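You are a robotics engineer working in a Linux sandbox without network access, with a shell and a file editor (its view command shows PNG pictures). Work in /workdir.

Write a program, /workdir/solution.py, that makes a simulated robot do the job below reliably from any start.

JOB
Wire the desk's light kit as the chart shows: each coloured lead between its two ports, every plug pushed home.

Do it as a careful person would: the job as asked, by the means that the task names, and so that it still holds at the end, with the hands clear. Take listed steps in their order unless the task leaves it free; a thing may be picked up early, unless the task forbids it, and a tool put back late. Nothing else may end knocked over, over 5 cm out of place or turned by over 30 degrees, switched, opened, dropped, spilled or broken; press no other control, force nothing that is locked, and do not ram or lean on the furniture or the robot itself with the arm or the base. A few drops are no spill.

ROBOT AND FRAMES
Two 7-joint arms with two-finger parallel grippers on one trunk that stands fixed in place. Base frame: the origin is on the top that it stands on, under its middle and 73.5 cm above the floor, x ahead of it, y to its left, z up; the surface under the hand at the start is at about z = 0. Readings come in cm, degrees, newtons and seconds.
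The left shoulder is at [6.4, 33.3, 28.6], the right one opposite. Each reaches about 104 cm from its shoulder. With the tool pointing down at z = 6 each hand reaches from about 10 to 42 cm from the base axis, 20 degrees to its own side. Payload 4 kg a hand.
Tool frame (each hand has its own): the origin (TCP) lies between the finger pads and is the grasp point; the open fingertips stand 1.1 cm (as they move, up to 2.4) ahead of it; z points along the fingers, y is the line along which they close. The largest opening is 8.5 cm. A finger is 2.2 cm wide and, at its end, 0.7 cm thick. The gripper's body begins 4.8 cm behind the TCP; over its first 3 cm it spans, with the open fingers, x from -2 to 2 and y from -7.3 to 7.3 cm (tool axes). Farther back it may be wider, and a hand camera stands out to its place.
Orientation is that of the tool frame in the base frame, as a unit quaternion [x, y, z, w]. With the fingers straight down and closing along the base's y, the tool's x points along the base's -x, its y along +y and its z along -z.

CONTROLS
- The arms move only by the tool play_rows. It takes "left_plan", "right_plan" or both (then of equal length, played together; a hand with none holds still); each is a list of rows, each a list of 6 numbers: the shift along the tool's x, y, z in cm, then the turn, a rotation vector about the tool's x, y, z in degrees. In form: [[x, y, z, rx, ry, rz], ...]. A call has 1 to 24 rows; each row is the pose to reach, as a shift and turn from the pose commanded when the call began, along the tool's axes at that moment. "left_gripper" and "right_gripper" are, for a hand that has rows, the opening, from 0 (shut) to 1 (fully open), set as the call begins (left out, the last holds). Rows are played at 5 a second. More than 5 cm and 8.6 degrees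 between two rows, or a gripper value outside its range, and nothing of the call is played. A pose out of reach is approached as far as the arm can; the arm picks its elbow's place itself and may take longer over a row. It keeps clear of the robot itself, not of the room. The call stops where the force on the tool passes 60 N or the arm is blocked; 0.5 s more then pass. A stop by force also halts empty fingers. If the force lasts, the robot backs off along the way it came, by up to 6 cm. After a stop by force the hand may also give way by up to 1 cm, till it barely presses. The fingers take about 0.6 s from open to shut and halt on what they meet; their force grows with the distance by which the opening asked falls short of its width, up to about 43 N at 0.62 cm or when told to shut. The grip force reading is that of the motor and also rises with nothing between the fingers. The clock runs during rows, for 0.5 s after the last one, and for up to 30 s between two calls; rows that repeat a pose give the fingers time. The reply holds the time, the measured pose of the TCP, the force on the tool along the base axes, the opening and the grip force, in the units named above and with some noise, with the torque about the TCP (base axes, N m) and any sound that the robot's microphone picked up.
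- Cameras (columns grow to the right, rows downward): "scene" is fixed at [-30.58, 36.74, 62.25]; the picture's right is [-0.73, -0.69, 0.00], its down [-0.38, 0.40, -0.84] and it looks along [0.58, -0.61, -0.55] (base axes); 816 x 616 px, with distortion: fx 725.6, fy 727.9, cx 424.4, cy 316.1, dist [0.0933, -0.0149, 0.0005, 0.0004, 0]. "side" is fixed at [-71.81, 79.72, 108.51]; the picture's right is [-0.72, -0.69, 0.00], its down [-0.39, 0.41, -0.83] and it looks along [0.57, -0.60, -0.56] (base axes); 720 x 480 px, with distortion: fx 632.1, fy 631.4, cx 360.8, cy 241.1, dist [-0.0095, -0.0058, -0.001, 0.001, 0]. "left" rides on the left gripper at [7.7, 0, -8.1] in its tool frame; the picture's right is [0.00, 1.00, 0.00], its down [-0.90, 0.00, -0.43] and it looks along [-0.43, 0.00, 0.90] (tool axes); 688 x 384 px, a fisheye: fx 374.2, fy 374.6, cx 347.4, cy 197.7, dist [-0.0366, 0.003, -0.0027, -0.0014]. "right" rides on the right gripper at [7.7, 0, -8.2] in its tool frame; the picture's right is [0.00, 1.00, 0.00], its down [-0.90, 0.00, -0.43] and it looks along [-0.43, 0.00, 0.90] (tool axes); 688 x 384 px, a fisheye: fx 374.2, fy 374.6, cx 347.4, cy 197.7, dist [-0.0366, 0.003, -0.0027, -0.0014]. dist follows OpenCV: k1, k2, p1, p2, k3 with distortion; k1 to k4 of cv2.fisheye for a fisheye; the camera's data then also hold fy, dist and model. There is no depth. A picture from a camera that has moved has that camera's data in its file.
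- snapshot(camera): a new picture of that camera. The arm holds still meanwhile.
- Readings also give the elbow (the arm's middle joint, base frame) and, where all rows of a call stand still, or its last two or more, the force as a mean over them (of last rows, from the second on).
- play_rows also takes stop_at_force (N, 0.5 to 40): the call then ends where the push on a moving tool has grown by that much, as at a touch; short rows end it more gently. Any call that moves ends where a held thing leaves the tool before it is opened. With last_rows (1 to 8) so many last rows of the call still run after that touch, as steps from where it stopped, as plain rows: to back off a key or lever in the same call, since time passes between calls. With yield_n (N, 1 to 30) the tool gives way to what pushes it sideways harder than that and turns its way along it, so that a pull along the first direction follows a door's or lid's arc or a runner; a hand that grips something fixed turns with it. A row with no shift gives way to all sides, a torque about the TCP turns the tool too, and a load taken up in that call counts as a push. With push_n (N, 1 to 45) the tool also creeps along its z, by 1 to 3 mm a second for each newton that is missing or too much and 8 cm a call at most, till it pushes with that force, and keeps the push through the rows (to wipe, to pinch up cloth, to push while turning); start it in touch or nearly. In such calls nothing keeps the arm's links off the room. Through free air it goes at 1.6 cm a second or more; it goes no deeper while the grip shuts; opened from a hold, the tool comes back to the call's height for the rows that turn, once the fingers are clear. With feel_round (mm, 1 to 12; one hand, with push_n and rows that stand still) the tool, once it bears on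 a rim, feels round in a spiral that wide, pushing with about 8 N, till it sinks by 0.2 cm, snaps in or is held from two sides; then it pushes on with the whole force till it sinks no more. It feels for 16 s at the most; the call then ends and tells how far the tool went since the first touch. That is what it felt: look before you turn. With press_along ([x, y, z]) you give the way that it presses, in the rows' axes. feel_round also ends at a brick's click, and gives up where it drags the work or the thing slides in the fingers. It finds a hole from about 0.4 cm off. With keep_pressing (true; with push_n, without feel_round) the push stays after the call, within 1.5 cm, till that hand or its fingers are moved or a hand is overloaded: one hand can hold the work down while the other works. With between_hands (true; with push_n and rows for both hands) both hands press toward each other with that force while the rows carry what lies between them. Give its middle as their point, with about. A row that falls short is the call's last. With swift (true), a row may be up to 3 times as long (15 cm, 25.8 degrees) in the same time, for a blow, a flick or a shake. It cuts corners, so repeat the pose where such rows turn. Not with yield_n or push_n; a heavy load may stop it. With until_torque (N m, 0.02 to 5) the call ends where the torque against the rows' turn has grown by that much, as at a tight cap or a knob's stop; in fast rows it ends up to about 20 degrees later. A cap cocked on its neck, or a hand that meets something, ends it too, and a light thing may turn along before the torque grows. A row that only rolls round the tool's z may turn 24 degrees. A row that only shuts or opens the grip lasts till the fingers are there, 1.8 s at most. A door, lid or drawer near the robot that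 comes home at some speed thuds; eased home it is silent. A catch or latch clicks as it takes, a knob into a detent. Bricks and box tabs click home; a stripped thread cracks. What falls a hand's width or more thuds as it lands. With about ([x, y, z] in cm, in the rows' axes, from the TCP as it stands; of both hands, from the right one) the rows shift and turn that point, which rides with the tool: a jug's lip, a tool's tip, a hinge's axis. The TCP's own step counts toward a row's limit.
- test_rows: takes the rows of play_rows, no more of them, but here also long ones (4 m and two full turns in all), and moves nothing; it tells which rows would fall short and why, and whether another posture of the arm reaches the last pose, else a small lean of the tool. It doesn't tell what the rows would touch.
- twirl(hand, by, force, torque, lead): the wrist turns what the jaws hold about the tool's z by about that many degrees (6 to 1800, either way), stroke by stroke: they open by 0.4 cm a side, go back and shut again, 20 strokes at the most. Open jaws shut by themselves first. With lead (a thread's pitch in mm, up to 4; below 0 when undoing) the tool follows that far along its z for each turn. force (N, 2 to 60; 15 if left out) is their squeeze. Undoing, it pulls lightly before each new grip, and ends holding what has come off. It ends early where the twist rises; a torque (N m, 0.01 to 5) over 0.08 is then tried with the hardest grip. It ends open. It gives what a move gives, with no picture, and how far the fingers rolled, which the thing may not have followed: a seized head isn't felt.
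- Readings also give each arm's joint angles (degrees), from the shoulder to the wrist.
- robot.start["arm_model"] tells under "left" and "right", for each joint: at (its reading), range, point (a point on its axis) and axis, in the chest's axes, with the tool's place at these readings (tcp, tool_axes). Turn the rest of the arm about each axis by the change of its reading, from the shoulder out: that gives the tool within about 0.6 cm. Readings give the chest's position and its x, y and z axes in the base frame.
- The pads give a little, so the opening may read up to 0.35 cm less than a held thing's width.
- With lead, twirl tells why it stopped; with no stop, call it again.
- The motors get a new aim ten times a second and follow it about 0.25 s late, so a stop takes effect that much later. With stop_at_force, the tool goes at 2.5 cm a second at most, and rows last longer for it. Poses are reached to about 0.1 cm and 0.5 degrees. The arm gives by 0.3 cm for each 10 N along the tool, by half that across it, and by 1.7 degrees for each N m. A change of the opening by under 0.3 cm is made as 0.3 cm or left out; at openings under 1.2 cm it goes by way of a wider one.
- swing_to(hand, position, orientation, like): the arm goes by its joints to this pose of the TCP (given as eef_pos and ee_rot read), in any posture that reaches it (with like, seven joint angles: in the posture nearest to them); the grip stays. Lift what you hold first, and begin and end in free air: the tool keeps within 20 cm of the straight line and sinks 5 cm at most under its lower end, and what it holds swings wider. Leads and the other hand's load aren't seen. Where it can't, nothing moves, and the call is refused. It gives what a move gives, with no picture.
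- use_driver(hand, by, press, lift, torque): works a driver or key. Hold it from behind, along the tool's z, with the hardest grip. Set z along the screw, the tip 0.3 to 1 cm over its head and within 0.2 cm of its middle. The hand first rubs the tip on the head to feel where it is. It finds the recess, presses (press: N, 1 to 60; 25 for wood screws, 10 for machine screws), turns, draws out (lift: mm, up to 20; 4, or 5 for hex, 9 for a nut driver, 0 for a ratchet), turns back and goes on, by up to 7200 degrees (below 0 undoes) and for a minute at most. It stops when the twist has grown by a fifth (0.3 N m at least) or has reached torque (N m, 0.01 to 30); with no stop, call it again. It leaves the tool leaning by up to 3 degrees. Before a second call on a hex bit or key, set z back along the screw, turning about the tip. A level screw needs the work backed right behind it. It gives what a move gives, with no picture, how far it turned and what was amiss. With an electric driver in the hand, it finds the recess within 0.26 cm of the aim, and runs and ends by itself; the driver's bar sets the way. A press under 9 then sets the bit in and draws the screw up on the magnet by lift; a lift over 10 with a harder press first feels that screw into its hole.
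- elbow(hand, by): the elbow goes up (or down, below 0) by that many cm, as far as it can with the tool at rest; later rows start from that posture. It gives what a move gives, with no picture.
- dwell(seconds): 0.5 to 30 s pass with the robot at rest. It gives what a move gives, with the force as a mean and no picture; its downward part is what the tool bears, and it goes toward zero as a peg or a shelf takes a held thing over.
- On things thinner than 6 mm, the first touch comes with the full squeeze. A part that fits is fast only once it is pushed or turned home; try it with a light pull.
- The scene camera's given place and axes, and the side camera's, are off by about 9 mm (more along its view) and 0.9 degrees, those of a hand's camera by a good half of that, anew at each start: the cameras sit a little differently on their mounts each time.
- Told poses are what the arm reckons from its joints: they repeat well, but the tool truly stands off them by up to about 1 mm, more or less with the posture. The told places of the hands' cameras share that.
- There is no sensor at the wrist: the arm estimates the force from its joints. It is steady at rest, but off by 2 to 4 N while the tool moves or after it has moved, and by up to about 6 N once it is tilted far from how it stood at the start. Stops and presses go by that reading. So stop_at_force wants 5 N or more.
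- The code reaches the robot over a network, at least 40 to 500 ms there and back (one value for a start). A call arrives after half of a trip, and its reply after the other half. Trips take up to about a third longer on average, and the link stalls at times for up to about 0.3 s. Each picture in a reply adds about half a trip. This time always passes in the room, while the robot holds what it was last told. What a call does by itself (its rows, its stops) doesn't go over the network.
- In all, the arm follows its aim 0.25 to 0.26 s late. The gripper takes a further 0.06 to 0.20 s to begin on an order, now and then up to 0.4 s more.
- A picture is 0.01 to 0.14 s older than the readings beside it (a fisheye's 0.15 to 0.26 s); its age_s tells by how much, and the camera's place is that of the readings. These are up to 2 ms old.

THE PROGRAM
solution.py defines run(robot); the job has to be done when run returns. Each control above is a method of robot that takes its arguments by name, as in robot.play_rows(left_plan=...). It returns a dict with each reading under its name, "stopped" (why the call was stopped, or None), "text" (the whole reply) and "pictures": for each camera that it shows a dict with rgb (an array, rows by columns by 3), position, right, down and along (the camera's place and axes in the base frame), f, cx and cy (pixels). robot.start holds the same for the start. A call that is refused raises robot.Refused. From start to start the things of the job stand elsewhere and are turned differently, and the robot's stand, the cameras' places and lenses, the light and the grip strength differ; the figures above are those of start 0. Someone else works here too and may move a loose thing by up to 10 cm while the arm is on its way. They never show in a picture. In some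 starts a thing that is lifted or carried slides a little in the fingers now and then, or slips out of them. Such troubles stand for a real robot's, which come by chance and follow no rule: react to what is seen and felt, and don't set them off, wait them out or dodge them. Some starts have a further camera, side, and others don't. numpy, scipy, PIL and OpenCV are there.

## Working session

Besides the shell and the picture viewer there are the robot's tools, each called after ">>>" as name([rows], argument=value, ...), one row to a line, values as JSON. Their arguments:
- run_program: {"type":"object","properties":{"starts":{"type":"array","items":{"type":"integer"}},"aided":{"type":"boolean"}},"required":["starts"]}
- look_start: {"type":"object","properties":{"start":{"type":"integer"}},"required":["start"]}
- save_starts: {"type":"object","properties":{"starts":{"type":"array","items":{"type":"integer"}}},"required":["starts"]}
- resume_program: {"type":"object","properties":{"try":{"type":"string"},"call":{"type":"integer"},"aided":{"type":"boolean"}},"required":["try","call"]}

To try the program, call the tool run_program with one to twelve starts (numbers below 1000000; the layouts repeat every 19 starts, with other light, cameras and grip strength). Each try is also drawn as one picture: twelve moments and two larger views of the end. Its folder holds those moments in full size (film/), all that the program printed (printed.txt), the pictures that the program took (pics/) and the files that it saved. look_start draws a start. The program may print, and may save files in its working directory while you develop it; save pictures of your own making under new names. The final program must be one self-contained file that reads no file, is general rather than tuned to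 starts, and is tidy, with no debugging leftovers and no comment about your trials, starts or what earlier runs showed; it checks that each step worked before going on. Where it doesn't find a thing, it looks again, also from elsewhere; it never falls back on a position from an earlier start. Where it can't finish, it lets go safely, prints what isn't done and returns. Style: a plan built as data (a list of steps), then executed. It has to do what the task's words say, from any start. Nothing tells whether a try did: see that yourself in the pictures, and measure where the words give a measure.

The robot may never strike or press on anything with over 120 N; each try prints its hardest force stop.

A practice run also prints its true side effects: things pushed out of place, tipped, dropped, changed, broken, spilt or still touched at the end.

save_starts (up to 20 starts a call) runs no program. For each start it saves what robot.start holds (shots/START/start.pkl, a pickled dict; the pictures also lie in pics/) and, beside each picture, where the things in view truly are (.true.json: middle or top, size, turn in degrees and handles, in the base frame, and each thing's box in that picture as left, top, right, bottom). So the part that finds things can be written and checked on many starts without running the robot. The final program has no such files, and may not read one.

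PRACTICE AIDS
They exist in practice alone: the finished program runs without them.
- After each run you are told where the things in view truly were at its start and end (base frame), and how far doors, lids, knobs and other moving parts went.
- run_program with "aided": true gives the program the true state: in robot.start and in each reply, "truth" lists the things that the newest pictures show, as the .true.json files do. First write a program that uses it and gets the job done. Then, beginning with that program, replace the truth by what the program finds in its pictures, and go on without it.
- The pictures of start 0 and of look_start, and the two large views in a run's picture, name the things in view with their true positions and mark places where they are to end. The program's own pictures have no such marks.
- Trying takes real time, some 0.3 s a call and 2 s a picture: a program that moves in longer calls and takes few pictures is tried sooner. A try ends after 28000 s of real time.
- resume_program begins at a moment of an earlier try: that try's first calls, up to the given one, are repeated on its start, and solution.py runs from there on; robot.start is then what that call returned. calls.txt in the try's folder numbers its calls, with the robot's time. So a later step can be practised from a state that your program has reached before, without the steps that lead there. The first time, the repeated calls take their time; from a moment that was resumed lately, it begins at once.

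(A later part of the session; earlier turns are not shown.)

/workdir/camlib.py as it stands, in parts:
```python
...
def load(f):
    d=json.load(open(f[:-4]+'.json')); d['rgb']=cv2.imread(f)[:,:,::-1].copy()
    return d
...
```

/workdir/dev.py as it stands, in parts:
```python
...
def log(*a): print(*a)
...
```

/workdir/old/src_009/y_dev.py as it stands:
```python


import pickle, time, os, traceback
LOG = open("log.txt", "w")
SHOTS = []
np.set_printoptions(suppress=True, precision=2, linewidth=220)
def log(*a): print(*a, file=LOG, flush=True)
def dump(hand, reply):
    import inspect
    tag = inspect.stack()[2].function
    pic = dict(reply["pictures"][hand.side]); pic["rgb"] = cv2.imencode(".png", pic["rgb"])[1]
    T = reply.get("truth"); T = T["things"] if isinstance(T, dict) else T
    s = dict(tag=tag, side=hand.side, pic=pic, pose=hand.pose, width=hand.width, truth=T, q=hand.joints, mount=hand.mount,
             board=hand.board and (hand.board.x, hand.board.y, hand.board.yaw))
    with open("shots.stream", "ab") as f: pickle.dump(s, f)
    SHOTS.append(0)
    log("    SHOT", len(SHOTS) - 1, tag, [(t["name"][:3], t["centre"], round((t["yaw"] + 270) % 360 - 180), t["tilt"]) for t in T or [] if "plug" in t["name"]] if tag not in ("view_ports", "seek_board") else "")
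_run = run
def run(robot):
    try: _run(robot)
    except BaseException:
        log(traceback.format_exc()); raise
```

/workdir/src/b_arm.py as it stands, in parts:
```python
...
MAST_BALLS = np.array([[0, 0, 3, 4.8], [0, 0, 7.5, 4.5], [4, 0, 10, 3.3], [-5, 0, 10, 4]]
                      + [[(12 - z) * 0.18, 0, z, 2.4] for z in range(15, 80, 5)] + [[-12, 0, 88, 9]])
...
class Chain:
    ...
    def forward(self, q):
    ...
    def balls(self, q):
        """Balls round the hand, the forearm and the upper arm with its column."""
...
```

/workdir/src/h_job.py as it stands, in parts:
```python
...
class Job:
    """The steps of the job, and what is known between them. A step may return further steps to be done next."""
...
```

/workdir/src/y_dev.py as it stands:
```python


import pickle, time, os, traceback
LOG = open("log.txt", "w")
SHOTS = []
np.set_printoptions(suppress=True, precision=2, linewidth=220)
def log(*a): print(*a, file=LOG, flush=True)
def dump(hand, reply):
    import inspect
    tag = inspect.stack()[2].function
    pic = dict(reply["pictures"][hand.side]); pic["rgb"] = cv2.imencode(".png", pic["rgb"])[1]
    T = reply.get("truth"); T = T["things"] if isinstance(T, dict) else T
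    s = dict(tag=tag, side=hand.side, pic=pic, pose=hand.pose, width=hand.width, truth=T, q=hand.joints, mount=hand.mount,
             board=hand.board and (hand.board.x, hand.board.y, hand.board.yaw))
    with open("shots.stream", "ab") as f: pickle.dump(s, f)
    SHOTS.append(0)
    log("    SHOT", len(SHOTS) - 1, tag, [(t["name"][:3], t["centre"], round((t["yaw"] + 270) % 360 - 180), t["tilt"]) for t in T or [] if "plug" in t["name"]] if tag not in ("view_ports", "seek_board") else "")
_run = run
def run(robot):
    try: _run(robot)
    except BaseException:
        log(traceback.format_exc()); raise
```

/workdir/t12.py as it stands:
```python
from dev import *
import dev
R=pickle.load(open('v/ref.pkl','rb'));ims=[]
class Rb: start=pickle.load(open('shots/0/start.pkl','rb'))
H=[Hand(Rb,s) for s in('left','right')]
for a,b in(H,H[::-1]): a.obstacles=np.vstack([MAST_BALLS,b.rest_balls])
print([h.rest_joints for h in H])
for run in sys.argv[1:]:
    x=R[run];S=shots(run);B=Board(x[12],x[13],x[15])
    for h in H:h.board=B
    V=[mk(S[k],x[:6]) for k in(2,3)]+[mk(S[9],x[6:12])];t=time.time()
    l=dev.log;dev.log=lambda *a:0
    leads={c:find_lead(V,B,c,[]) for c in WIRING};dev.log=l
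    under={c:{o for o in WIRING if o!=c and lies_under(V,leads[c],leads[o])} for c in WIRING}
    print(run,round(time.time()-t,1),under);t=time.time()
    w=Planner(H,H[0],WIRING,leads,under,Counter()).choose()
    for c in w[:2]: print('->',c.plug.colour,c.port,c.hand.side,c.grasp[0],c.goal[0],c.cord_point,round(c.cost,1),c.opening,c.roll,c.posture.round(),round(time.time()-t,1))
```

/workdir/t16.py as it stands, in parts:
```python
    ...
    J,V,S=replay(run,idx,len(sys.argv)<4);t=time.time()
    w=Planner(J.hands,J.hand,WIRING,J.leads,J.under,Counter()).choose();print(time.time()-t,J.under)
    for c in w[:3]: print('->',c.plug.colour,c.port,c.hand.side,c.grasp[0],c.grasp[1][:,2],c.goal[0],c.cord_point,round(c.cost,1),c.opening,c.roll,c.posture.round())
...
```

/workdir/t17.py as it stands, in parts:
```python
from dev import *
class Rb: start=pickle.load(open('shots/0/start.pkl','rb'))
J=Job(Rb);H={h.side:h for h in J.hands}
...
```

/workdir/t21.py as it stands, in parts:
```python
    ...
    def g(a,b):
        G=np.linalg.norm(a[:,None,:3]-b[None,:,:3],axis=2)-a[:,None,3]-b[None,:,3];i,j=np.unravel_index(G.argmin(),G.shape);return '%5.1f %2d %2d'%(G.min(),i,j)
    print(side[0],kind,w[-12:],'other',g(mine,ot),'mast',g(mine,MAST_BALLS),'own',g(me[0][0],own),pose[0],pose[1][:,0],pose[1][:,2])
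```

```bash
cd /workdir && sed -i 's/Planner(J.hands,J.hand,WIRING,J.leads,J.under,Counter())/Planner(J.hands,J.hand,J.leads,J.under,Counter(),[])/' t16.py && sed -i 's/Planner(H,H\[0\],WIRING,leads,under,Counter())/Planner(H,H[0],leads,under,Counter(),[])/' t12.py && grep "SHOT\|CARRY" runs/010_start113/log.txt | cut -c1-80 | sed -n 12,42p; grep "SHOT\|CARRY" runs/010_start103/log.txt | cut -c1-80 | sed -n 18,34p; python t16.py 010_start113 21,22;  python t16.py 010_start103 21,22; python t16.py 010_start103 25,26; python t16.py 010_start113 29,30
```

```text
    SHOT 11 view_ports 
    SHOT 12 view_ports 
    SHOT 13 survey []
    SHOT 14 survey []
CARRY blue STRIP right [ 26.03 -47.6    0.7 ] -79 grasp [ 25.98 -47.34   2.59] [
    SHOT 15 take_aim []
    SHOT 16 line_up []
    SHOT 17 survey []
    SHOT 18 survey []
CARRY blue DIMMER B left [ 27.47 -23.69   0.7 ] 44 grasp [ 27.09 -24.06   2.59] 
    SHOT 19 take_aim []
    SHOT 20 line_up []
    SHOT 21 survey []
    SHOT 22 survey []
CARRY yellow DIMMER A left [ 22.24 -20.37   0.7 ] 63 grasp [ 22.1  -20.64   2.47
    SHOT 23 take_aim []
    SHOT 24 line_up []
    SHOT 25 survey []
    SHOT 26 survey []
CARRY red POWER 12 V left [21.5   7.65  0.7 ] 58 grasp [21.35  7.39  2.47] [ 0. 
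    SHOT 27 take_aim []
    SHOT 28 line_up []
    SHOT 29 survey []
    SHOT 30 survey []
CARRY yellow None left [ 17.28 -37.12   0.7 ] -100 grasp [ 17.84 -36.71   3.  ] 
    SHOT 31 survey []
    SHOT 32 survey []
CARRY yellow None left [ 17.26 -37.13   0.7 ] -99 grasp [ 19.17 -24.52   2.58] [
    SHOT 33 take_aim []
    SHOT 34 survey []
    SHOT 35 survey []
    SHOT 16 line_up []
    SHOT 17 survey []
    SHOT 18 survey []
CARRY blue STRIP right [ 24.62 -46.35   0.7 ] -63 grasp [ 24.5  -46.11   2.59] [
    SHOT 19 take_aim []
    SHOT 20 line_up []
    SHOT 21 survey []
    SHOT 22 survey []
CARRY yellow DIMMER A left [ 19.57 -19.95   0.7 ] 63 grasp [ 19.43 -20.22   2.47
    SHOT 23 take_aim []
    SHOT 24 line_up []
    SHOT 25 survey []
    SHOT 26 survey []
CARRY yellow None left [ 15.92 -41.46   0.7 ] -106 grasp [ 18.89 -29.65   2.42] 
    SHOT 27 take_aim []
    SHOT 28 survey []
    SHOT 29 survey []
  rank black POWER USB [ 30.11 -15.46   0.6 ] -69 0.96 harm 6.4 way None
  rank black PAD [28.54  9.24  0.6 ] 76 0.9 harm 8.8 way None
  rank red POWER 12 V [21.49  7.71  0.7 ] 59 0.99 harm 8.5 way 0.0
  rank red DIMMER IN [ 15.26 -15.94   0.7 ] -88 0.98 harm 14.2 way 0.0
  rank yellow DIMMER A [ 22.24 -20.37   0.7 ] 63 0.98 harm 2.7 way 0.0
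  rank yellow SPOT [ 17.74 -44.41   0.7 ] -84 0.98 harm 2.2 way None
0.873063325881958 {'black': set(), 'red': set(), 'yellow': set(), 'blue': set()}
-> yellow DIMMER A left [ 22.1  -20.64   2.47] [ 0.  0. -1.] [ 30.76 -21.06   5.47] None 0.2 2.8 0 [  81.   44.   14.   78.  -12.   59. -127.]
-> yellow DIMMER A left [ 22.   -20.85   2.59] [ 0.06  0.11 -0.99] [ 30.53 -21.06   5.59] None 0.4 2.8 0 [  84.   49.   16.   68.   -8.   69. -133.]
-> yellow DIMMER A left [ 22.12 -20.61   2.59] [-0.06 -0.11 -0.99] [ 30.8  -21.06   5.59] None 0.6 2.8 0 [  77.   40.   12.   86.  -17.   51. -120.]
  rank black POWER USB [ 30.54 -20.43   0.6 ] -72 0.94 harm 2.7 way None
  rank black PAD [30.24  4.26  0.6 ] 72 0.89 harm 2.9 way None
  rank red DIMMER IN [ 12.47 -26.03   0.7 ] -84 0.98 harm 15.7 way 3.9
  rank red POWER 12 V [16.78 -1.99  0.7 ] 64 0.98 harm 7.9 way 0.0
  rank yellow DIMMER A [ 19.57 -19.95   0.7 ] 63 0.98 harm 3.5 way 0.5
  rank yellow SPOT [ 15.08 -43.91   0.7 ] -84 0.98 harm 2.4 way None
0.8305962085723877 {'black': set(), 'red': set(), 'yellow': set(), 'blue': set()}
-> yellow DIMMER A left [ 19.43 -20.22   2.47] [ 0.  0. -1.] [ 30.7  -26.04   5.47] None 1.0 2.8 0 [  84.   43.   15.   81.  -12.   58. -130.]
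-> yellow DIMMER A left [ 19.45 -20.19   2.59] [-0.06 -0.11 -0.99] [ 30.74 -26.04   5.59] None 1.4 2.8 0 [  90.   41.   29.   90.  -30.   53. -112.]
-> yellow DIMMER A left [ 19.32 -20.43   2.59] [ 0.06  0.11 -0.99] [ 30.47 -26.04   5.59] None 1.4 2.8 0 [  87.   48.   17.   71.   -8.   68. -135.]
  rank black POWER USB [ 30.52 -20.4    0.6 ] -72 0.96 harm 2.7 way None
  rank black PAD [30.21  4.23  0.6 ] 73 0.91 harm 2.7 way None
  rank red POWER 12 V [16.81 -2.    0.7 ] 63 0.98 harm 7.1 way 0.0
  rank red DIMMER IN [ 12.48 -25.99   0.7 ] -85 0.97 harm 13.7 way 3.1
  rank yellow SPOT [ 15.92 -41.46   0.7 ] -106 0.98 harm 0.0 way None
0.9576010704040527 {'black': set(), 'red': set(), 'yellow': set(), 'blue': set()}
-> yellow None left [ 19.06 -29.37   2.58] [-0.09 -0.15 -0.98] [ 20.15 -30.89   2.73] [ 18.89 -29.65   0.7 ] 7.4 1.7 0.0 [  80.   48.   12.   71.  -20.   57. -121.]
-> yellow None left [ 18.89 -29.65   2.42] [ 0.  0. -1.] [ 20.07 -31.21   2.57] [ 18.89 -29.65   0.7 ] 7.5 1.7 0.0 [  80.   55.    4.   55.   -4.   70. -136.]
-> yellow None left [ 18.61 -30.22   2.58] [-0.08 -0.16 -0.98] [ 19.96 -31.83   2.73] [ 18.44 -30.55   0.5 ] 7.7 1.7 0.0 [  76.   48.    3.   70.  -11.   55. -132.]
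  rank black POWER USB [ 30.12 -15.44   0.6 ] -69 0.93 harm 6.2 way None
  rank black PAD [28.55  9.47  0.6 ] 76 0.89 harm 9.0 way None
  rank red DIMMER IN [ 13.23 -21.22   0.7 ] -112 0.93 harm 11.5 way 1.2
  rank yellow SPOT [ 17.28 -37.12   0.7 ] -100 0.93 harm 0.0 way None
0.9113707542419434 {'black': {'red'}, 'red': set(), 'yellow': set(), 'blue': set()}
-> yellow None left [ 17.84 -36.71   3.  ] [-0.24 -0.17 -0.96] [ 20.05 -38.47   3.15] None 6.1 2.2 0.0 [ 70.  59.  -3.  47. -14.  69.  31.]
-> yellow None left [ 17.84 -36.71   3.  ] [-0.24 -0.17 -0.96] [ 20.05 -38.47   3.15] None 6.3 2.2 0.0 [  73.   59.    5.   47.  -22.   70. -145.]
-> yellow None left [ 17.84 -36.71   3.  ] [-0.24 -0.17 -0.96] [ 19.52 -38.4    3.15] None 6.8 2.2 0.0 [ 70.  59.  -3.  47. -14.  69.  31.]
```

View /workdir/v/a.png

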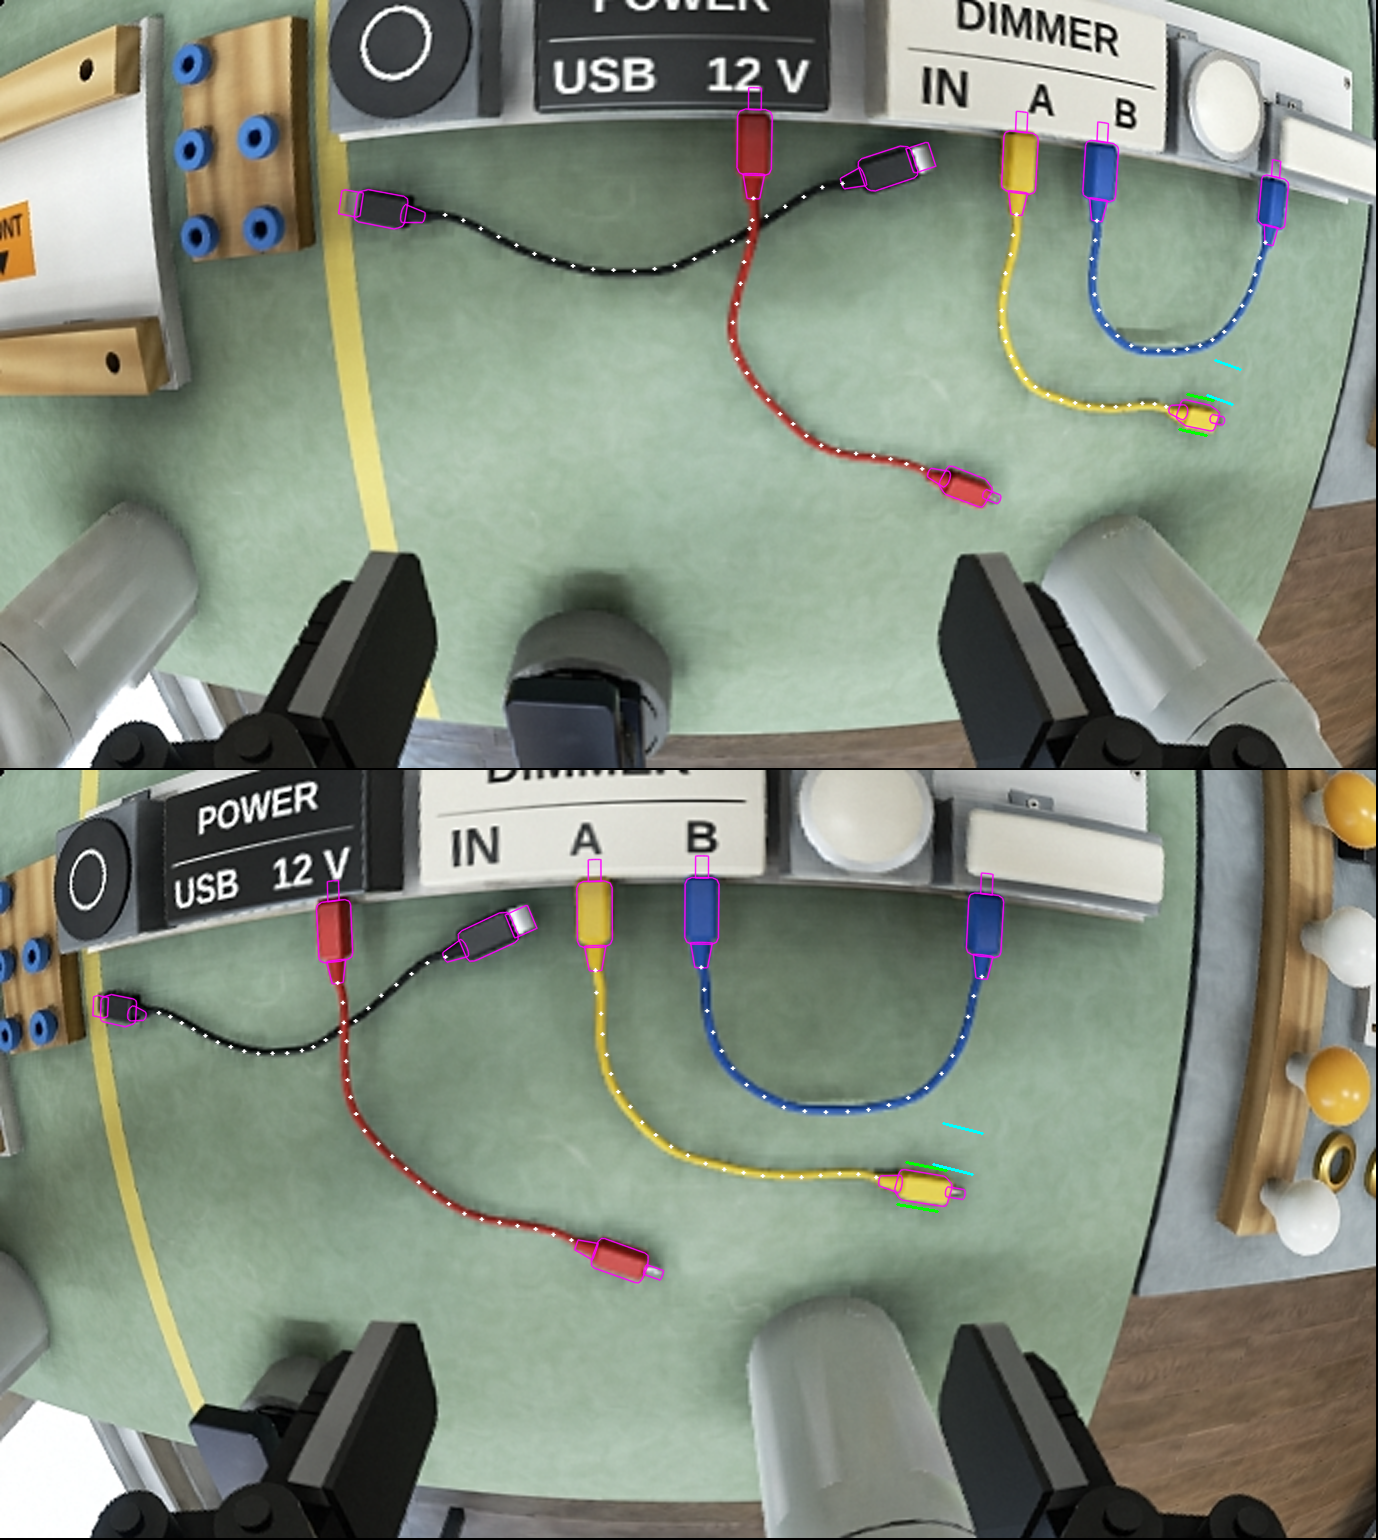

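```bash
cd /workdir && cat > t22.py <<'EOF'
from dev import *
import re
class Rb: start=pickle.load(open('shots/0/start.pkl','rb'))
J=Job(Rb);H={h.side:h for h in J.hands}
for f in sorted(glob.glob(f'runs/{sys.argv[1]}*/log.txt')):
    L=open(f).read().splitlines()
    for i,l in enumerate(L):
        if 'would fall short' in l and 'swing' in L[i-1]+L[i-2] and 'joint 6, 7' not in l:
            sw=L[i-1] if 'swing' in L[i-1] else L[i-2]
            side=sw.split()[1];q=np.array(re.findall(r'\[(.*?)\]',sw)[3].split(),float);h=H[side]
            b=h.chain.balls(q[None]);mine=np.vstack([x[0] for x in b[:3]])
            p,R,_,_=h.chain.forward(q[None])
            def g(a,b):
                G=np.linalg.norm(a[:,None,:3]-b[None,:,:3],axis=2)-a[:,None,3]-b[None,:,3];i,j=np.unravel_index(G.argmin(),G.shape);return '%5.1f %2d %2d'%(G.min(),i,j)
            print(f[5:17],side[0],p[0],R[0][:,2],q,'other',g(mine,h.obstacles[len(MAST_BALLS):]),'mast',g(mine,MAST_BALLS),re.search(r'\((row \d+: .*?; short by [\d.]+)',l).group(1).replace('the arm would meet ',''))
EOF
python t22.py 010; python t22.py 009 | head -12
```

```text
010_start103 l [ 14.53 -24.58  22.04] [-0.02 -0.12 -0.99] [ 60.  42. -40.  71.  26.  69.   6.] other  -1.6  4 15 mast  19.6 13 11 row 1: the other arm; short by 9.0
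010_start103 l [ 14.53 -24.58  22.04] [-0.02 -0.12 -0.99] [ 60.  42. -40.  71.  26.  69.   6.] other  -1.6  4 15 mast  19.6 13 11 row 1: the other arm; short by 9.0
010_start103 l [ 15.   -24.26  21.91] [-0.04 -0.2  -0.98] [76. 33. -4. 79. -3. 57. 26.] other  -0.3  4 15 mast  15.1 12 12 row 1: the other arm; short by 8.7
010_start103 l [ 14.23 -24.85  22.38] [-0.06 -0.21 -0.98] [  80.   33.    2.   78.   -8.   58. -151.] other   0.3  5 16 mast  13.8 21 13 row 1: the robot's body; short by 8.7
010_start103 l [ 15.13 -24.24  21.9 ] [-0.06 -0.24 -0.97] [ 68.  33. -16.  81.   4.  54.  19.] other   0.4  4 15 mast  17.1 12 12 row 1: the robot's body; short by 9.0
010_start103 l [ 15.64 -24.41  22.05] [-0.04 -0.24 -0.97] [75. 32. -4. 81. -4. 54. 26.] other   0.6  4 15 mast  15.6 12 12 row 1: the robot's body; short by 9.0
010_start103 l [ 15.64 -24.41  22.05] [-0.04 -0.24 -0.97] [75. 32. -4. 81. -4. 54. 26.] other   0.6  4 15 mast  15.6 12 12 row 1: the robot's body; short by 9.0
010_start103 l [ 15.28 -24.09  21.7 ] [-0.08 -0.32 -0.94] [ 52.  35. -39.  87.  19.  47.   9.] other   1.3  4 15 mast  20.0 13 11 row 1: the robot's body; short by 9.0
010_start103 l [ 16.69 -24.36  22.09] [-0.05 -0.34 -0.94] [ 37.  56. -83.  86.  63.  68. 160.] other   3.6  5 16 mast  18.9  7  7 row 1: the robot's body; short by 9.0
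010_start103 l [ 16.27 -24.33  22.14] [-0.09 -0.4  -0.91] [ 67.  28. -10.  92. -10.  39.  33.] other   2.7  4 16 mast  17.9 12 12 row 1: the robot's body; short by 9.0
010_start103 l [ 15.3  -24.28  22.24] [-0.09 -0.4  -0.91] [  80.   27.    8.   93.  -24.   41. -135.] other   3.4  5 16 mast  15.0 12 12 row 1: the robot's body; short by 9.0
010_start103 l [ 16.21 -24.34  22.03] [-0.08 -0.4  -0.91] [ 68.  28.  -9.  92. -10.  39.  34.] other   2.4  4 16 mast  17.6 12 12 row 1: the robot's body; short by 9.0
010_start103 l [ 15.75 -24.11  21.41] [-0.08 -0.39 -0.92] [  84.   28.   14.   93.  -27.   42. -133.] other   3.7  5 16 mast  14.1 21 13 row 1: the robot's body; short by 9.0
010_start106 l [ 19.87 -35.69  12.11] [-0.22 -0.19 -0.96] [ 70.  59.  -5.  47. -12.  68.  30.] other   3.3  1 24 mast  15.2 19  9 row 1: the robot's body; short by 0.4
010_start106 l [ 19.87 -35.69  12.11] [-0.22 -0.19 -0.96] [ 70.  59.  -5.  47. -12.  68.  30.] other   3.3  1 24 mast  15.2 19  9 row 1: the robot's body; short by 0.4
010_start106 l [ 19.87 -35.69  12.11] [-0.22 -0.19 -0.96] [ 70.  59.  -5.  47. -12.  68.  30.] other   3.3  1 24 mast  15.2 19  9 row 1: the robot's body; short by 0.4
010_start106 l [ 19.87 -35.69  12.11] [-0.22 -0.19 -0.96] [ 70.  59.  -5.  47. -12.  68.  30.] other   3.3  1 24 mast  15.2 19  9 row 1: the robot's body; short by 0.4
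010_start106 l [ 19.53 -35.39  11.97] [-0.24 -0.17 -0.96] [  73.   59.    4.   47.  -21.   70. -146.] other   3.1  2 24 mast  13.9 20 10 row 1: the robot's body; short by 0.4
010_start106 l [ 10.74 -21.39  10.93] [-0.32 -0.12 -0.94] [ 45.  56. -56.  85.  30.  54.  59.] other   1.5  7 15 mast  13.9  1  2 row 4: the other arm; short by 3.5
010_start106 l [ 10.84 -21.79  11.21] [-0.31 -0.13 -0.94] [ 45.  56. -57.  85.  32.  54.  58.] other   1.3  7 15 mast  14.3  1  2 row 4: the other arm; short by 3.4
010_start106 l [ 10.38 -21.78  11.36] [-0.32 -0.12 -0.94] [ 40.  71. -82.  84.  57.  69.  41.] other   1.1  7 15 mast  14.2  1  2 row 4: the robot's body; short by 3.6
010_start106 l [  9.1  -20.19  11.56] [-0.24 -0.06 -0.97] [ 60.  45. -32.  86.  10.  52.  78.] other   1.1  7 15 mast  12.7  1  2 row 4: the other arm; short by 2.4
010_start106 l [  9.1  -20.19  11.56] [-0.24 -0.06 -0.97] [ 60.  45. -32.  86.  10.  52.  77.] other   1.0  7 15 mast  12.7  1  2 row 4: the other arm; short by 2.2
010_start110 l [ 19.36 -36.75  12.06] [-0.01 -0.02 -1.  ] [ 73.  71. -36.  23.  33.  89.   2.] other   2.0  1 24 mast  12.9 19  8 row 4: the robot's body; short by 1.0
010_start110 l [ 18.92 -36.72  11.79] [ 0.   -0.01 -1.  ] [ 74.  71. -34.  23.  32.  89.   2.] other   1.5  1 24 mast  12.4 19  8 row 4: the robot's body; short by 0.7
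010_start113 l [ 20.06 -35.17  12.03] [-0.23 -0.17 -0.96] [ 70.  59.  -4.  47. -13.  69.  31.] other   3.5  1 24 mast  15.2 19  9 row 1: the robot's body; short by 0.7
010_start113 l [ 20.06 -35.17  12.03] [-0.23 -0.17 -0.96] [ 70.  59.  -4.  47. -13.  69.  31.] other   3.5  1 24 mast  15.2 19  9 row 1: the robot's body; short by 0.7
010_start113 l [ 20.36 -35.44  12.03] [-0.23 -0.18 -0.95] [  73.   59.    6.   47.  -23.   70. -145.] other   3.9  2 24 mast  13.9 20 10 row 1: the robot's body; short by 0.7
010_start113 l [ 20.36 -35.44  12.03] [-0.23 -0.18 -0.95] [  73.   59.    6.   47.  -23.   70. -145.] other   3.9  2 24 mast  13.9 20 10 row 1: the robot's body; short by 0.7
010_start113 l [  7.1  -19.28  11.52] [-0.01 -0.01 -1.  ] [ 68.  45. -36.  86.  29.  58.  53.] other   1.1  7 15 mast  11.5  1  2 row 4: the other arm; short by 4.0
010_start113 l [  8.49 -18.76  11.95] [-0.12 -0.04 -0.99] [ 60.  45. -40.  88.  25.  55.  60.] other   1.5  7 15 mast  11.5  1  2 row 4: the other arm; short by 2.0
010_start113 l [  7.5  -18.27  11.27] [-0.    0.02 -1.  ] [ 74.  42. -24.  87.  19.  56.  61.] other   1.6  7 15 mast  10.8  1  2 row 4: the other arm; short by 3.9
010_start113 l [  8.76 -19.05  11.73] [-0.12 -0.04 -0.99] [ 60.  45. -39.  88.  24.  54.  60.] other   1.3  7 15 mast  11.7  1  2 row 4: the other arm; short by 1.8
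010_start113 l [  6.67 -19.09  11.43] [ 0.12  0.03 -0.99] [ 81.  43. -21.  84.  24.  60.  54.] other   1.7  2 24 mast   9.0 12 11 row 4: the other arm; short by 4.1
009_start0/l l [ 18.5  -29.26  11.96] [-0.   -0.26 -0.97] [ 66.  46. -20.  78.  16.  44.   2.] other   0.7  6 15 mast  18.0 20 11 row 1: the robot's body; short by 1.1
009_start5/l l [ 18.15 -27.99  11.36] [-0.05 -0.33 -0.94] [ 55.  47. -35.  86.  30.  37.   0.] other   1.6  6 15 mast  20.3  5  2 row 3: the robot's body; short by 5.4
009_start5/l l [ 18.68 -28.04  11.59] [-0.05 -0.34 -0.94] [ 56.  46. -32.  86.  26.  36.   3.] other   2.1  6 15 mast  20.7  5  2 row 3: the robot's body; short by 5.3
009_start5/l l [ 18.25 -28.14  30.03] [-0.05 -0.34 -0.94] [ 43.  51. -79.  68.  54.  76. 169.] other   3.0  2 16 mast  23.0  7  9 row 3: the robot's body; short by 5.3
009_start5/l l [ 18.82 -27.91  22.26] [-0.04 -0.34 -0.94] [ 54.  39. -37.  78.  22.  51.   6.] other   2.8  1 15 mast  21.9 13 11 row 3: the robot's body; short by 5.3
```

```bash
cd /workdir && ls && wc -l src/*.py solution.py && cat build.py
```

```text
ba0.py
build.py
camlib.py
dev.py
kin.py
lay.py
laydraw.py
lg.sh
log.txt
mo.py
mont.py
mv.py
old
pics
pr.py
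probe_tail.py
runs
sh.py
shots
sm.py
solution.py
src
start0
t1.py
t10.py
t11.py
t12.py
t13.py
t14.py
t15.py
t16.py
t17.py
t18.py
t19.py
t2.py
t20.py
t21.py
t22.py
t3.py
t4.py
t5.py
t6.py
t7.py
t8.py
t9.py
v
    26 src/a_head.py
   228 src/b_arm.py
   109 src/c_view.py
   112 src/e_board.py
   266 src/f_leads.py
   340 src/g_plan.py
   282 src/h_job.py
    22 src/y_dev.py
  1385 solution.py
  2770 total
import glob,sys,re
final=len(sys.argv)>1
s=''.join(open(f).read() for f in sorted(glob.glob('/workdir/src/[a-w]_*.py')))
if final:
    s=''.join(l for l in s.splitlines(True) if not re.match(r'\s*(log|dump)\(',l))
else: s+=open('/workdir/src/y_dev.py').read()
compile(s,'solution.py','exec')
open('/workdir/solution.py','w').write(s)
print(len(s.splitlines()),'lines')
```

```bash
cd /workdir && cat src/a_head.py src/b_arm.py src/c_view.py
```

```text
from collections import Counter
from dataclasses import dataclass, field, replace
from functools import cache, cached_property

import numpy as np
import cv2
from scipy import ndimage
from scipy.optimize import least_squares
from scipy.spatial.transform import Rotation as Rot

UP = np.array([0.0, 0.0, 1.0])


def unit(v):
    v = np.asarray(v, float)
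    return v / np.maximum(np.linalg.norm(v, axis=-1, keepdims=True), 1e-9)


def turn(yaw=0.0, pitch=0.0, roll=0.0):
    """Frame whose x points along yaw, nose raised by pitch, rolled about that x (degrees)."""
    return Rot.from_euler("ZYX", [yaw, -pitch, roll], degrees=True).as_matrix()


def tool_down(yaw=0.0, lean=0.0, roll=0.0):
    """Tool axes with the fingers down, the camera facing along yaw, the tips leaning forward."""
    return turn(yaw, 0, roll) @ turn(0, lean) @ np.diag([-1.0, 1.0, -1.0])


# ---------------------------------------------------------------- the arms

# Balls (x, y, z, radius) that wrap the hand and wrist, in the tool frame, and the mast, in the base frame.
HAND_BALLS = np.array([[0, 0, -1, 1.7], [0, 4.2, -6, 2.2], [0, -4.2, -6, 2.2], [0, 0, -10.5, 4.0],
                       [7.9, 0, -9.0, 2.4], [-6.5, 0, -11, 2.2], [6, 2.4, -17, 2.8], [6, -2.4, -17, 2.8],
                       [0, 0, -17, 4.0], [0, 0, -24, 4.0], [0, 0, -31, 4.8]])
MAST_BALLS = np.array([[0, 0, 3, 4.8], [0, 0, 7.5, 4.5], [4, 0, 10, 3.3], [-5, 0, 10, 4]]
                      + [[(12 - z) * 0.18, 0, z, 2.4] for z in range(15, 80, 5)] + [[-12, 0, 88, 9]])


def gaps(a, b):
    """Smallest gap between two batches of balls."""
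    d = np.linalg.norm(a[..., :, None, :3] - b[..., None, :, :3], axis=-1)
    return (d - a[..., :, None, 3] - b[..., None, :, 3]).min((-1, -2))


def hand_balls(p, R):
    """The balls round the hand for a batch of tool poses."""
    centres = p[:, None] + HAND_BALLS[:, :3] @ R.transpose(0, 2, 1)
    return with_radius(centres, HAND_BALLS[:, 3])


def with_radius(points, radius):
    return np.concatenate([points, np.broadcast_to(radius, points.shape[:-1])[..., None]], -1)


class Chain:
    """Kinematics of one arm, for batches of joint angles in degrees."""

    def __init__(self, start, side):
        model = start["arm_model"][side]
        origin, axes = np.array(start["chest position"]), np.array(start["chest axes"]).T
        self.at = np.array(model["at"])
        self.low, self.high = np.array(model["range"]).T
        self.points = np.array(model["point"]) @ axes.T + origin
        self.axes = unit(np.array(model["axis"]) @ axes.T)
        self.tcp = axes @ model["tcp"] + origin
        self.tool = axes @ np.array(model["tool_axes"]).T
        self.wrist = np.linalg.norm(self.tcp - self.points[5])
        self.skew = np.array([np.cross(np.eye(3), a) for a in self.axes])
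        self.skew2 = self.skew @ self.skew

    def forward(self, q):
        angle = np.radians(q - self.at)[:, :, None, None]
        steps = np.eye(3) + np.sin(angle) * self.skew + (1 - np.cos(angle)) * self.skew2
        R, shift = np.tile(np.eye(3), (len(q), 1, 1)), 0.0
        points, axes = np.empty((2, len(q), 7, 3))
        for i in range(7):
            points[:, i], axes[:, i] = R @ self.points[i] + shift, R @ self.axes[i]
            R = R @ steps[:, i]
            shift = points[:, i] - R @ self.points[i]
        return R @ self.tcp + shift, R @ self.tool, points, axes

    def solve(self, q, p, R, rounds):
        """Damped least squares towards the poses; joints near their ends are eased away from them."""
        for k in range(rounds + 1):
            here, facing, points, axes = self.forward(q)
            twist = Rot.from_matrix(R @ facing.transpose(0, 2, 1)).as_rotvec()
            error = np.c_[p - here, 20 * twist]
            if k == rounds:
                return q, np.linalg.norm(error, axis=1)
            Jt = np.concatenate([np.cross(axes, here[:, None] - points), 20 * axes], 2)
            J = Jt.transpose(0, 2, 1)
            ease = np.maximum(0, self.low + 20 - q) - np.maximum(0, q - self.high + 20)
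            ease = np.radians(ease) * [0.4, 0.4, 0.4, 0, 0.4, 0.4, 0.4] * (k < rounds - 2)
            rest = error[..., None] - J @ ease[..., None]
            step = (Jt @ np.linalg.solve(J @ Jt + 0.5 * np.eye(6), rest))[..., 0] + ease
            step /= np.maximum(1, np.abs(step).max(1) / 0.4)[:, None]
            q = np.clip(q + np.degrees(step), self.low, self.high)

    def balls(self, q):
        """Balls round the hand, the forearm and the upper arm with its column."""
        p, R, points, _ = self.forward(q)

        def line(i, j, ts):
            return points[:, None, i] + np.array(ts)[:, None] * (points[:, None, j] - points[:, None, i])

        forearm = with_radius(line(3, 5, [0.2, 0.4, 0.6, 0.8]), 4.4)
        upper = with_radius(line(1, 3, np.linspace(0, 1, 7)), [6, 5.5, 5, 4.5, 5, 5.5, 6])
        column = with_radius(line(0, 1, [-1, -0.5, 0, 0.5]), 4.8)
        return hand_balls(p, R), forearm, upper, column

    def strain(self, q, others):
        """How awkward the postures are (0 is easy, 100 and more impossible) among the other balls."""
        hand, forearm, upper, column = self.balls(q)
        room = np.minimum(gaps(np.concatenate([hand, forearm, upper], 1), others),
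                          gaps(hand, np.concatenate([upper[:, :4], column], 1)))
        spare = np.minimum(q - self.low, self.high - q) * [1, 1, 1, 3, 1, 1, 1]
        elbow = upper[:, -1, 2]
        return (np.maximum(0, 1 - spare / 25) ** 2).sum(1) * 12 + np.maximum(0, 4 - room) ** 2 * 0.8 \
            + np.maximum(0, 62 - elbow) ** 2 * 0.01 + np.maximum(0, 10 - q[:, 5]) * 0.1 \
            + 100 * ((room < 0.3) | (elbow < 32) | (spare.min(1) < 1.5))

    def seeds(self, p):
        """Elbow-up guesses for a tool near p: the elbow to either side, the wrist rolled either way."""
        bearing = np.degrees(np.arctan2(p[1] - self.points[0, 1], p[0] - self.points[0, 0]))
        sense = np.sign(self.axes[0, 2])
        return np.array([[sense * (bearing + side), 25, -sense * side * 1.2, 100, 0, 60, roll]
                         for side in (-60, -25, 25, 60) for roll in (-100, 0, 100)], float)

    def postures(self, paths, others, now):
        """For paths of poses: the easiest joint angles to start each with, coming from now, and the strain on its way."""
        p, R = (np.array([[pose[part] for pose in path] for path in paths]) for part in (0, 1))
        q = np.array([np.vstack([self.seeds(start), now]) for start in p[:, 0]])
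        count = q.shape[1]
        p, R, q = np.repeat(p, count, 0), np.repeat(R, count, 0), q.reshape(-1, 7)
        strains = []
        for k in range(p.shape[1]):
            q, miss = self.solve(q, p[:, k], R[:, k], 10 if k else 30)
            first = first if k else q
            strains.append(self.strain(q, others) + 100 * (miss > 0.1))
        strain = (np.max(strains, 0) + np.mean(strains, 0) + 0.015 * abs(first - now).max(1)).reshape(-1, count)
        return first.reshape(-1, count, 7)[np.arange(len(paths)), strain.argmin(1)], strain.min(1)


class Hand:
    """One arm of the robot: keeps its last readings and the pose that it was told to hold."""

    def __init__(self, robot, side):
        self.robot, self.side, self.chain = robot, side, Chain(robot.start, side)
        self.outward = 1 if side == "left" else -1
        self.mount, self.board, self.clicked = np.zeros(6), None, False
        self.note(robot.start)
        self.aim = self.pose
        self.base = self.chain.points[0] * [1, 1, 0]
        self.rest = self.base + [20, 22 * self.outward, 36], tool_down(180)
        self.rest_joints = self.chain.postures([[self.rest]], MAST_BALLS, self.joints)[0][0]
        self.rest_balls = np.vstack([balls[0] for balls in self.chain.balls(self.rest_joints[None])]) + [0, 0, 0, 1.2]
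        self.obstacles = MAST_BALLS

    def note(self, reply):
        read = {k[len(self.side) + 1:]: v for k, v in reply.items() if k.startswith(self.side + "_")}
        self.pose = np.array(read["eef_pos"], float), Rot.from_quat(read["ee_rot"]).as_matrix()
        self.joints = np.array(read["joint angles"], float)
        self.width, self.force = read["width"], np.array(read["ft_force"], float)
        self.clicked = self.clicked or "snap" in str(reply.get("heard"))
        self.reply = reply

    def ease(self, p, R):
        """A quick test of a batch of poses: how many centimetres they are from being out of reach or in the way."""
        span = np.linalg.norm(p - R[..., 2] * self.chain.wrist - self.chain.points[1], axis=-1)
        return np.minimum.reduce([span - 25.2, 72.8 - span, gaps(hand_balls(p, R), self.obstacles) - 0.3])

    def look(self):
        reply = self.robot.snapshot(camera=self.side)
        dump(self, reply)
        return View(reply["pictures"][self.side], self.pose, self.width, self.mount)

    def row(self, p, R):
        at, facing = self.aim
        return np.r_[facing.T @ (p - at), Rot.from_matrix(facing.T @ R).as_rotvec(degrees=True)].tolist()

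    def play(self, poses, grip=None, **options):
        """Plays up to 24 poses as rows. True if nothing stopped them."""
        options[self.side + "_plan"] = [self.row(*pose) for pose in poses]
        if grip is not None:
            options[self.side + "_gripper"] = float(np.clip(grip / 8.5, 0, 1))
        self.note(self.robot.play_rows(**options))
        log('      play', self.side, len(poses), grip, poses[-1][0], self.pose[0], 'F', self.reply[self.side + '_ft_force'], 'w', self.width, self.reply.get('heard'), (self.reply['stopped'] or '')[:150], self.reply['clock'])
        whole = not self.reply["stopped"] and "out of reach" not in self.reply["text"]
        self.aim = poses[-1] if whole else self.pose
        return whole

    def move(self, *corners, step=4.0, settle=1, grip=None, **options):
        """Goes in straight lines through the corner poses. True if it arrived."""
        poses = spread([self.aim, *corners], step, 8.0)
        poses += poses[-1:] * settle
        return all(self.play(poses[i:i + 24], grip, **options) for i in range(0, len(poses), 24))

    def grip(self, opening):
        self.play([self.aim] * 3, opening)

    def raised(self, p, height):
        """A point that is lower than the height, lifted to it and drawn in so that it stays in reach."""
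        out = (p - self.base) * [1, 1, 0]
        return p if p[2] > height - 0.5 else self.base + out * min(1, 58 / np.linalg.norm(out)) + UP * height

    def glide(self, p):
        return np.allclose(p, self.aim[0]) or self.move((p, self.aim[1]))

    def can_follow(self, *corners):
        poses = spread([self.aim, *corners], 60.0, 60.0)
        answer = self.robot.test_rows(**{self.side + "_plan": [self.row(*pose) for pose in poses]})
        log('      test', answer['text'][:300]) if "fall short" in answer["text"] else 0
        return "fall short" not in answer["text"]

    def swing_is_clear(self, start, end):
        """Whether the hand stays over the things on the desk, and before its charts, between two postures."""
        x, _, z, radius = self.chain.balls(np.linspace(start, end, 25))[0].reshape(-1, 4).T
        return np.all(z - radius > np.where(x + radius > (self.board.x + 10.5 if self.board else 38), 29, 9.5))

    def travel(self, p, R, like=None):
        """Goes through free air to a pose, in an easy posture or the one given. True if it arrived."""
        if like is None:
            (like,), (strain,) = self.chain.postures([[(p, R)]], self.obstacles, self.joints)
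            if strain >= 100:
                return False
        for height in (0, 22, 30, 38):
            ends = np.array([self.raised(self.aim[0], height), self.raised(p, height)])
            q, miss = self.chain.solve(np.array([self.joints, like]), ends, np.array([self.aim[1], R]), 12)
            if miss.max() < 0.3 and self.swing_is_clear(*q) and self.glide(ends[0]) and self.swing(ends[1], R, q[1]):
                return self.glide(p)
        return self.can_follow((p, R)) and self.move((p, R))

    def swing(self, p, R, like):
        try:
            self.note(self.robot.swing_to(hand=self.side, position=p.tolist(), like=like.tolist(),
                                          orientation=Rot.from_matrix(R).as_quat().tolist()))
        except self.robot.Refused as refusal:
            log('      refused', refusal)
            return False
        log('      swing', self.side, p, self.pose[0] - p, like.round(), self.joints.round(), self.reply['stopped'], self.reply['clock'])
        arrived = np.linalg.norm(self.pose[0] - p) < 0.5
        self.aim = (p, R) if arrived else self.pose
        return arrived


def spread(corners, step, angle):
    """Poses along straight lines through the corners, at most step cm and angle degrees apart."""
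    poses = []
    for (p0, R0), (p1, R1) in zip(corners, corners[1:]):
        twist = Rot.from_matrix(R0.T @ R1).as_rotvec(degrees=True)
        n = int(max(np.linalg.norm(np.subtract(p1, p0)) / step, np.linalg.norm(twist) / angle)) + 1
        poses += [(p0 + np.subtract(p1, p0) * t, R0 @ Rot.from_rotvec(twist * t, degrees=True).as_matrix())
                  for t in np.arange(1, n + 1) / n]
    return poses


# ---------------------------------------------------------------- pictures

CAMERA_PLACE, CAMERA_AXES = [7.7, 0, -8.15], np.array([[0, 1, 0], [-0.9, 0, -0.43], [-0.43, 0, 0.9]]).T


def fingertip(width):
    """How far the fingertips stand ahead of the TCP at this opening."""
    return np.sqrt(5.75 ** 2 - (width / 2 - 0.57) ** 2) - 3.32


def finger_boxes(width):
    """Low and high corners of boxes round the finger on the tool's +y side, from its pad to the gripper's body."""
    side, tip = width / 2, fingertip(width)
    return np.array([[[-1.1, side, tip - 3.8], [1.1, side + 0.8, tip]],
                     [[-0.8, side + 0.7, tip - 4.6], [0.8, side + 1.5, tip - 0.9]],
                     [[-1.95, side + 0.1, -7.5], [1.95, side + 1.4, tip - 3.85]],
                     [[-1.35, side + 0.1, -7.5], [1.35, side + 3.2, tip - 4.5]],
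                     [[-1.35, 1.0, -7.5], [1.35, side * 0.6 + 4.6, tip - 5.6]],
                     [[-2.0, 1.0, -12.0], [2.0, 7.3, -4.8]]])


def corners(low, high):
    return np.array([[x, y, z] for x in (low[0], high[0]) for y in (low[1], high[1]) for z in (low[2], high[2])])


def fill(image, pixels, value):
    """Paints the convex hull of the pixel positions."""
    hull = cv2.convexHull(np.clip(np.round(pixels * 16), -1e5, 1e5).astype(np.int32))
    cv2.fillConvexPoly(image, hull, value, shift=4)


class View:
    """A hand camera's picture, with the tool pose that it was taken from and the camera's mount error."""

    def __init__(self, picture, tool, width, mount):
        self.picture, self.tool, self.width = picture, tool, width
        self.rgb = picture["rgb"].astype(np.float32)
        told = np.array([picture["right"], picture["down"], picture["along"]], float).T
        self.told = np.array(picture["position"], float), Rot.from_matrix(told).as_matrix()
        self.focal = np.array([picture["f"], picture["fy"]])
        self.middle = np.array([picture["cx"], picture["cy"]])
        self.remount(mount)

    def remount(self, mount):
        p, R = self.told
        self.p, self.R = p + R @ mount[:3], R @ Rot.from_rotvec(mount[3:], degrees=True).as_matrix()

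    def stretch(self, angle):
        return np.polyval([*self.picture["dist"][::-1], 1.0], angle * angle)

    def pixels(self, points):
        q = (np.asarray(points, float) - self.p) @ self.R
        r = np.maximum(np.hypot(q[..., 0], q[..., 1]), 1e-9)
        angle = np.minimum(np.arctan2(r, q[..., 2]), 1.3)
        return self.middle + self.focal * q[..., :2] * (angle * self.stretch(angle) / r)[..., None]

    def at(self, image, points, outside=0.0):
        """Values of an image of this picture's size at a 2-d array of points in the room."""
        return cv2.remap(image, self.pixels(points).astype(np.float32), None, cv2.INTER_LINEAR,
                         borderMode=cv2.BORDER_CONSTANT, borderValue=(outside,) * 3)

    @cached_property
    def open_sight(self):
        """1 where the gripper does not hide the room."""
        image = np.ones(self.rgb.shape[:2], np.float32)
        for low, high in finger_boxes(self.width):
            for mirror in ([1, 1, 1], [1, -1, 1]):
                points = corners(np.maximum(low, [-9, 0, -7]), high) * mirror
                fill(image, self.pixels(self.tool[0] + points @ self.tool[1].T), 0.0)
        return cv2.erode(image, np.ones((3, 3)))

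    @cached_property
    def shades(self):
        """For each pixel, how much it looks like each kind of plastic, judged against the green mat."""
        rgb = cv2.GaussianBlur(self.rgb, (0, 0), 0.6)
        r, g, b = rgb.transpose(2, 0, 1)
        mat = (g > 1.06 * r) & (g > 1.02 * b) & (g < 1.45 * np.minimum(r, b)) & (g > 60)
        r, g, b = (rgb / (np.median(rgb[mat], 0) if mat.any() else 160)).astype(np.float32).transpose(2, 0, 1)
        found = {"red": (r - g) / (r + g + 0.16) / 0.3,
                 "yellow": np.minimum((g - b) / (g + b + 0.16) / 0.2, (r - b) / (r + b + 0.16) / 0.26),
                 "blue": np.minimum((b - r) / (b + r + 0.16) / 0.28, (b - g) / (b + g + 0.16) / 0.2)}
        found = {name: np.clip(image * 1.7 - 0.7, 0, 1) for name, image in found.items()}
        found["yellow"] *= 1 - found["red"]
        found["coloured"] = np.maximum.reduce(list(found.values()))
        plain = 1 - cv2.dilate(found["coloured"], np.ones((3, 3)))
        around = cv2.morphologyEx(cv2.GaussianBlur(np.minimum(g, 1.1), (0, 0), 2), cv2.MORPH_CLOSE, np.ones((41, 41)))
        found["dark"] = np.clip((0.82 - np.maximum.reduce([r, g, b]) / (around + 0.01)) / 0.3, 0, 1) * plain
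        grey = cv2.GaussianBlur(((r + b) / 2 - g) / (g + 0.03), (0, 0), 0.8)
        found["black"] = np.clip(grey / 0.07 - 0.15, 0, 1) * plain
        return found


def grid(origin, row_axis, rows, column_axis, columns):
    """Points of a plane: origin + rows along one axis + columns along another."""
    return origin + np.multiply.outer(rows, row_axis)[:, None] + np.multiply.outer(columns, column_axis)[None]


def peak(score):
    """Row, column (between cells) and height of the highest point of a score map."""
    i, j = np.unravel_index(np.argmax(score), score.shape)
    if not (0 < i < score.shape[0] - 1 and 0 < j < score.shape[1] - 1):
        return float(i), float(j), -1.0

    def vertex(a, b, c):
        return 0.5 * (a - c) / min(a - 2 * b + c, -1e-9)

    return i + vertex(*score[i - 1:i + 2, j]), j + vertex(*score[i, j - 1:j + 2]), float(score[i, j])
```

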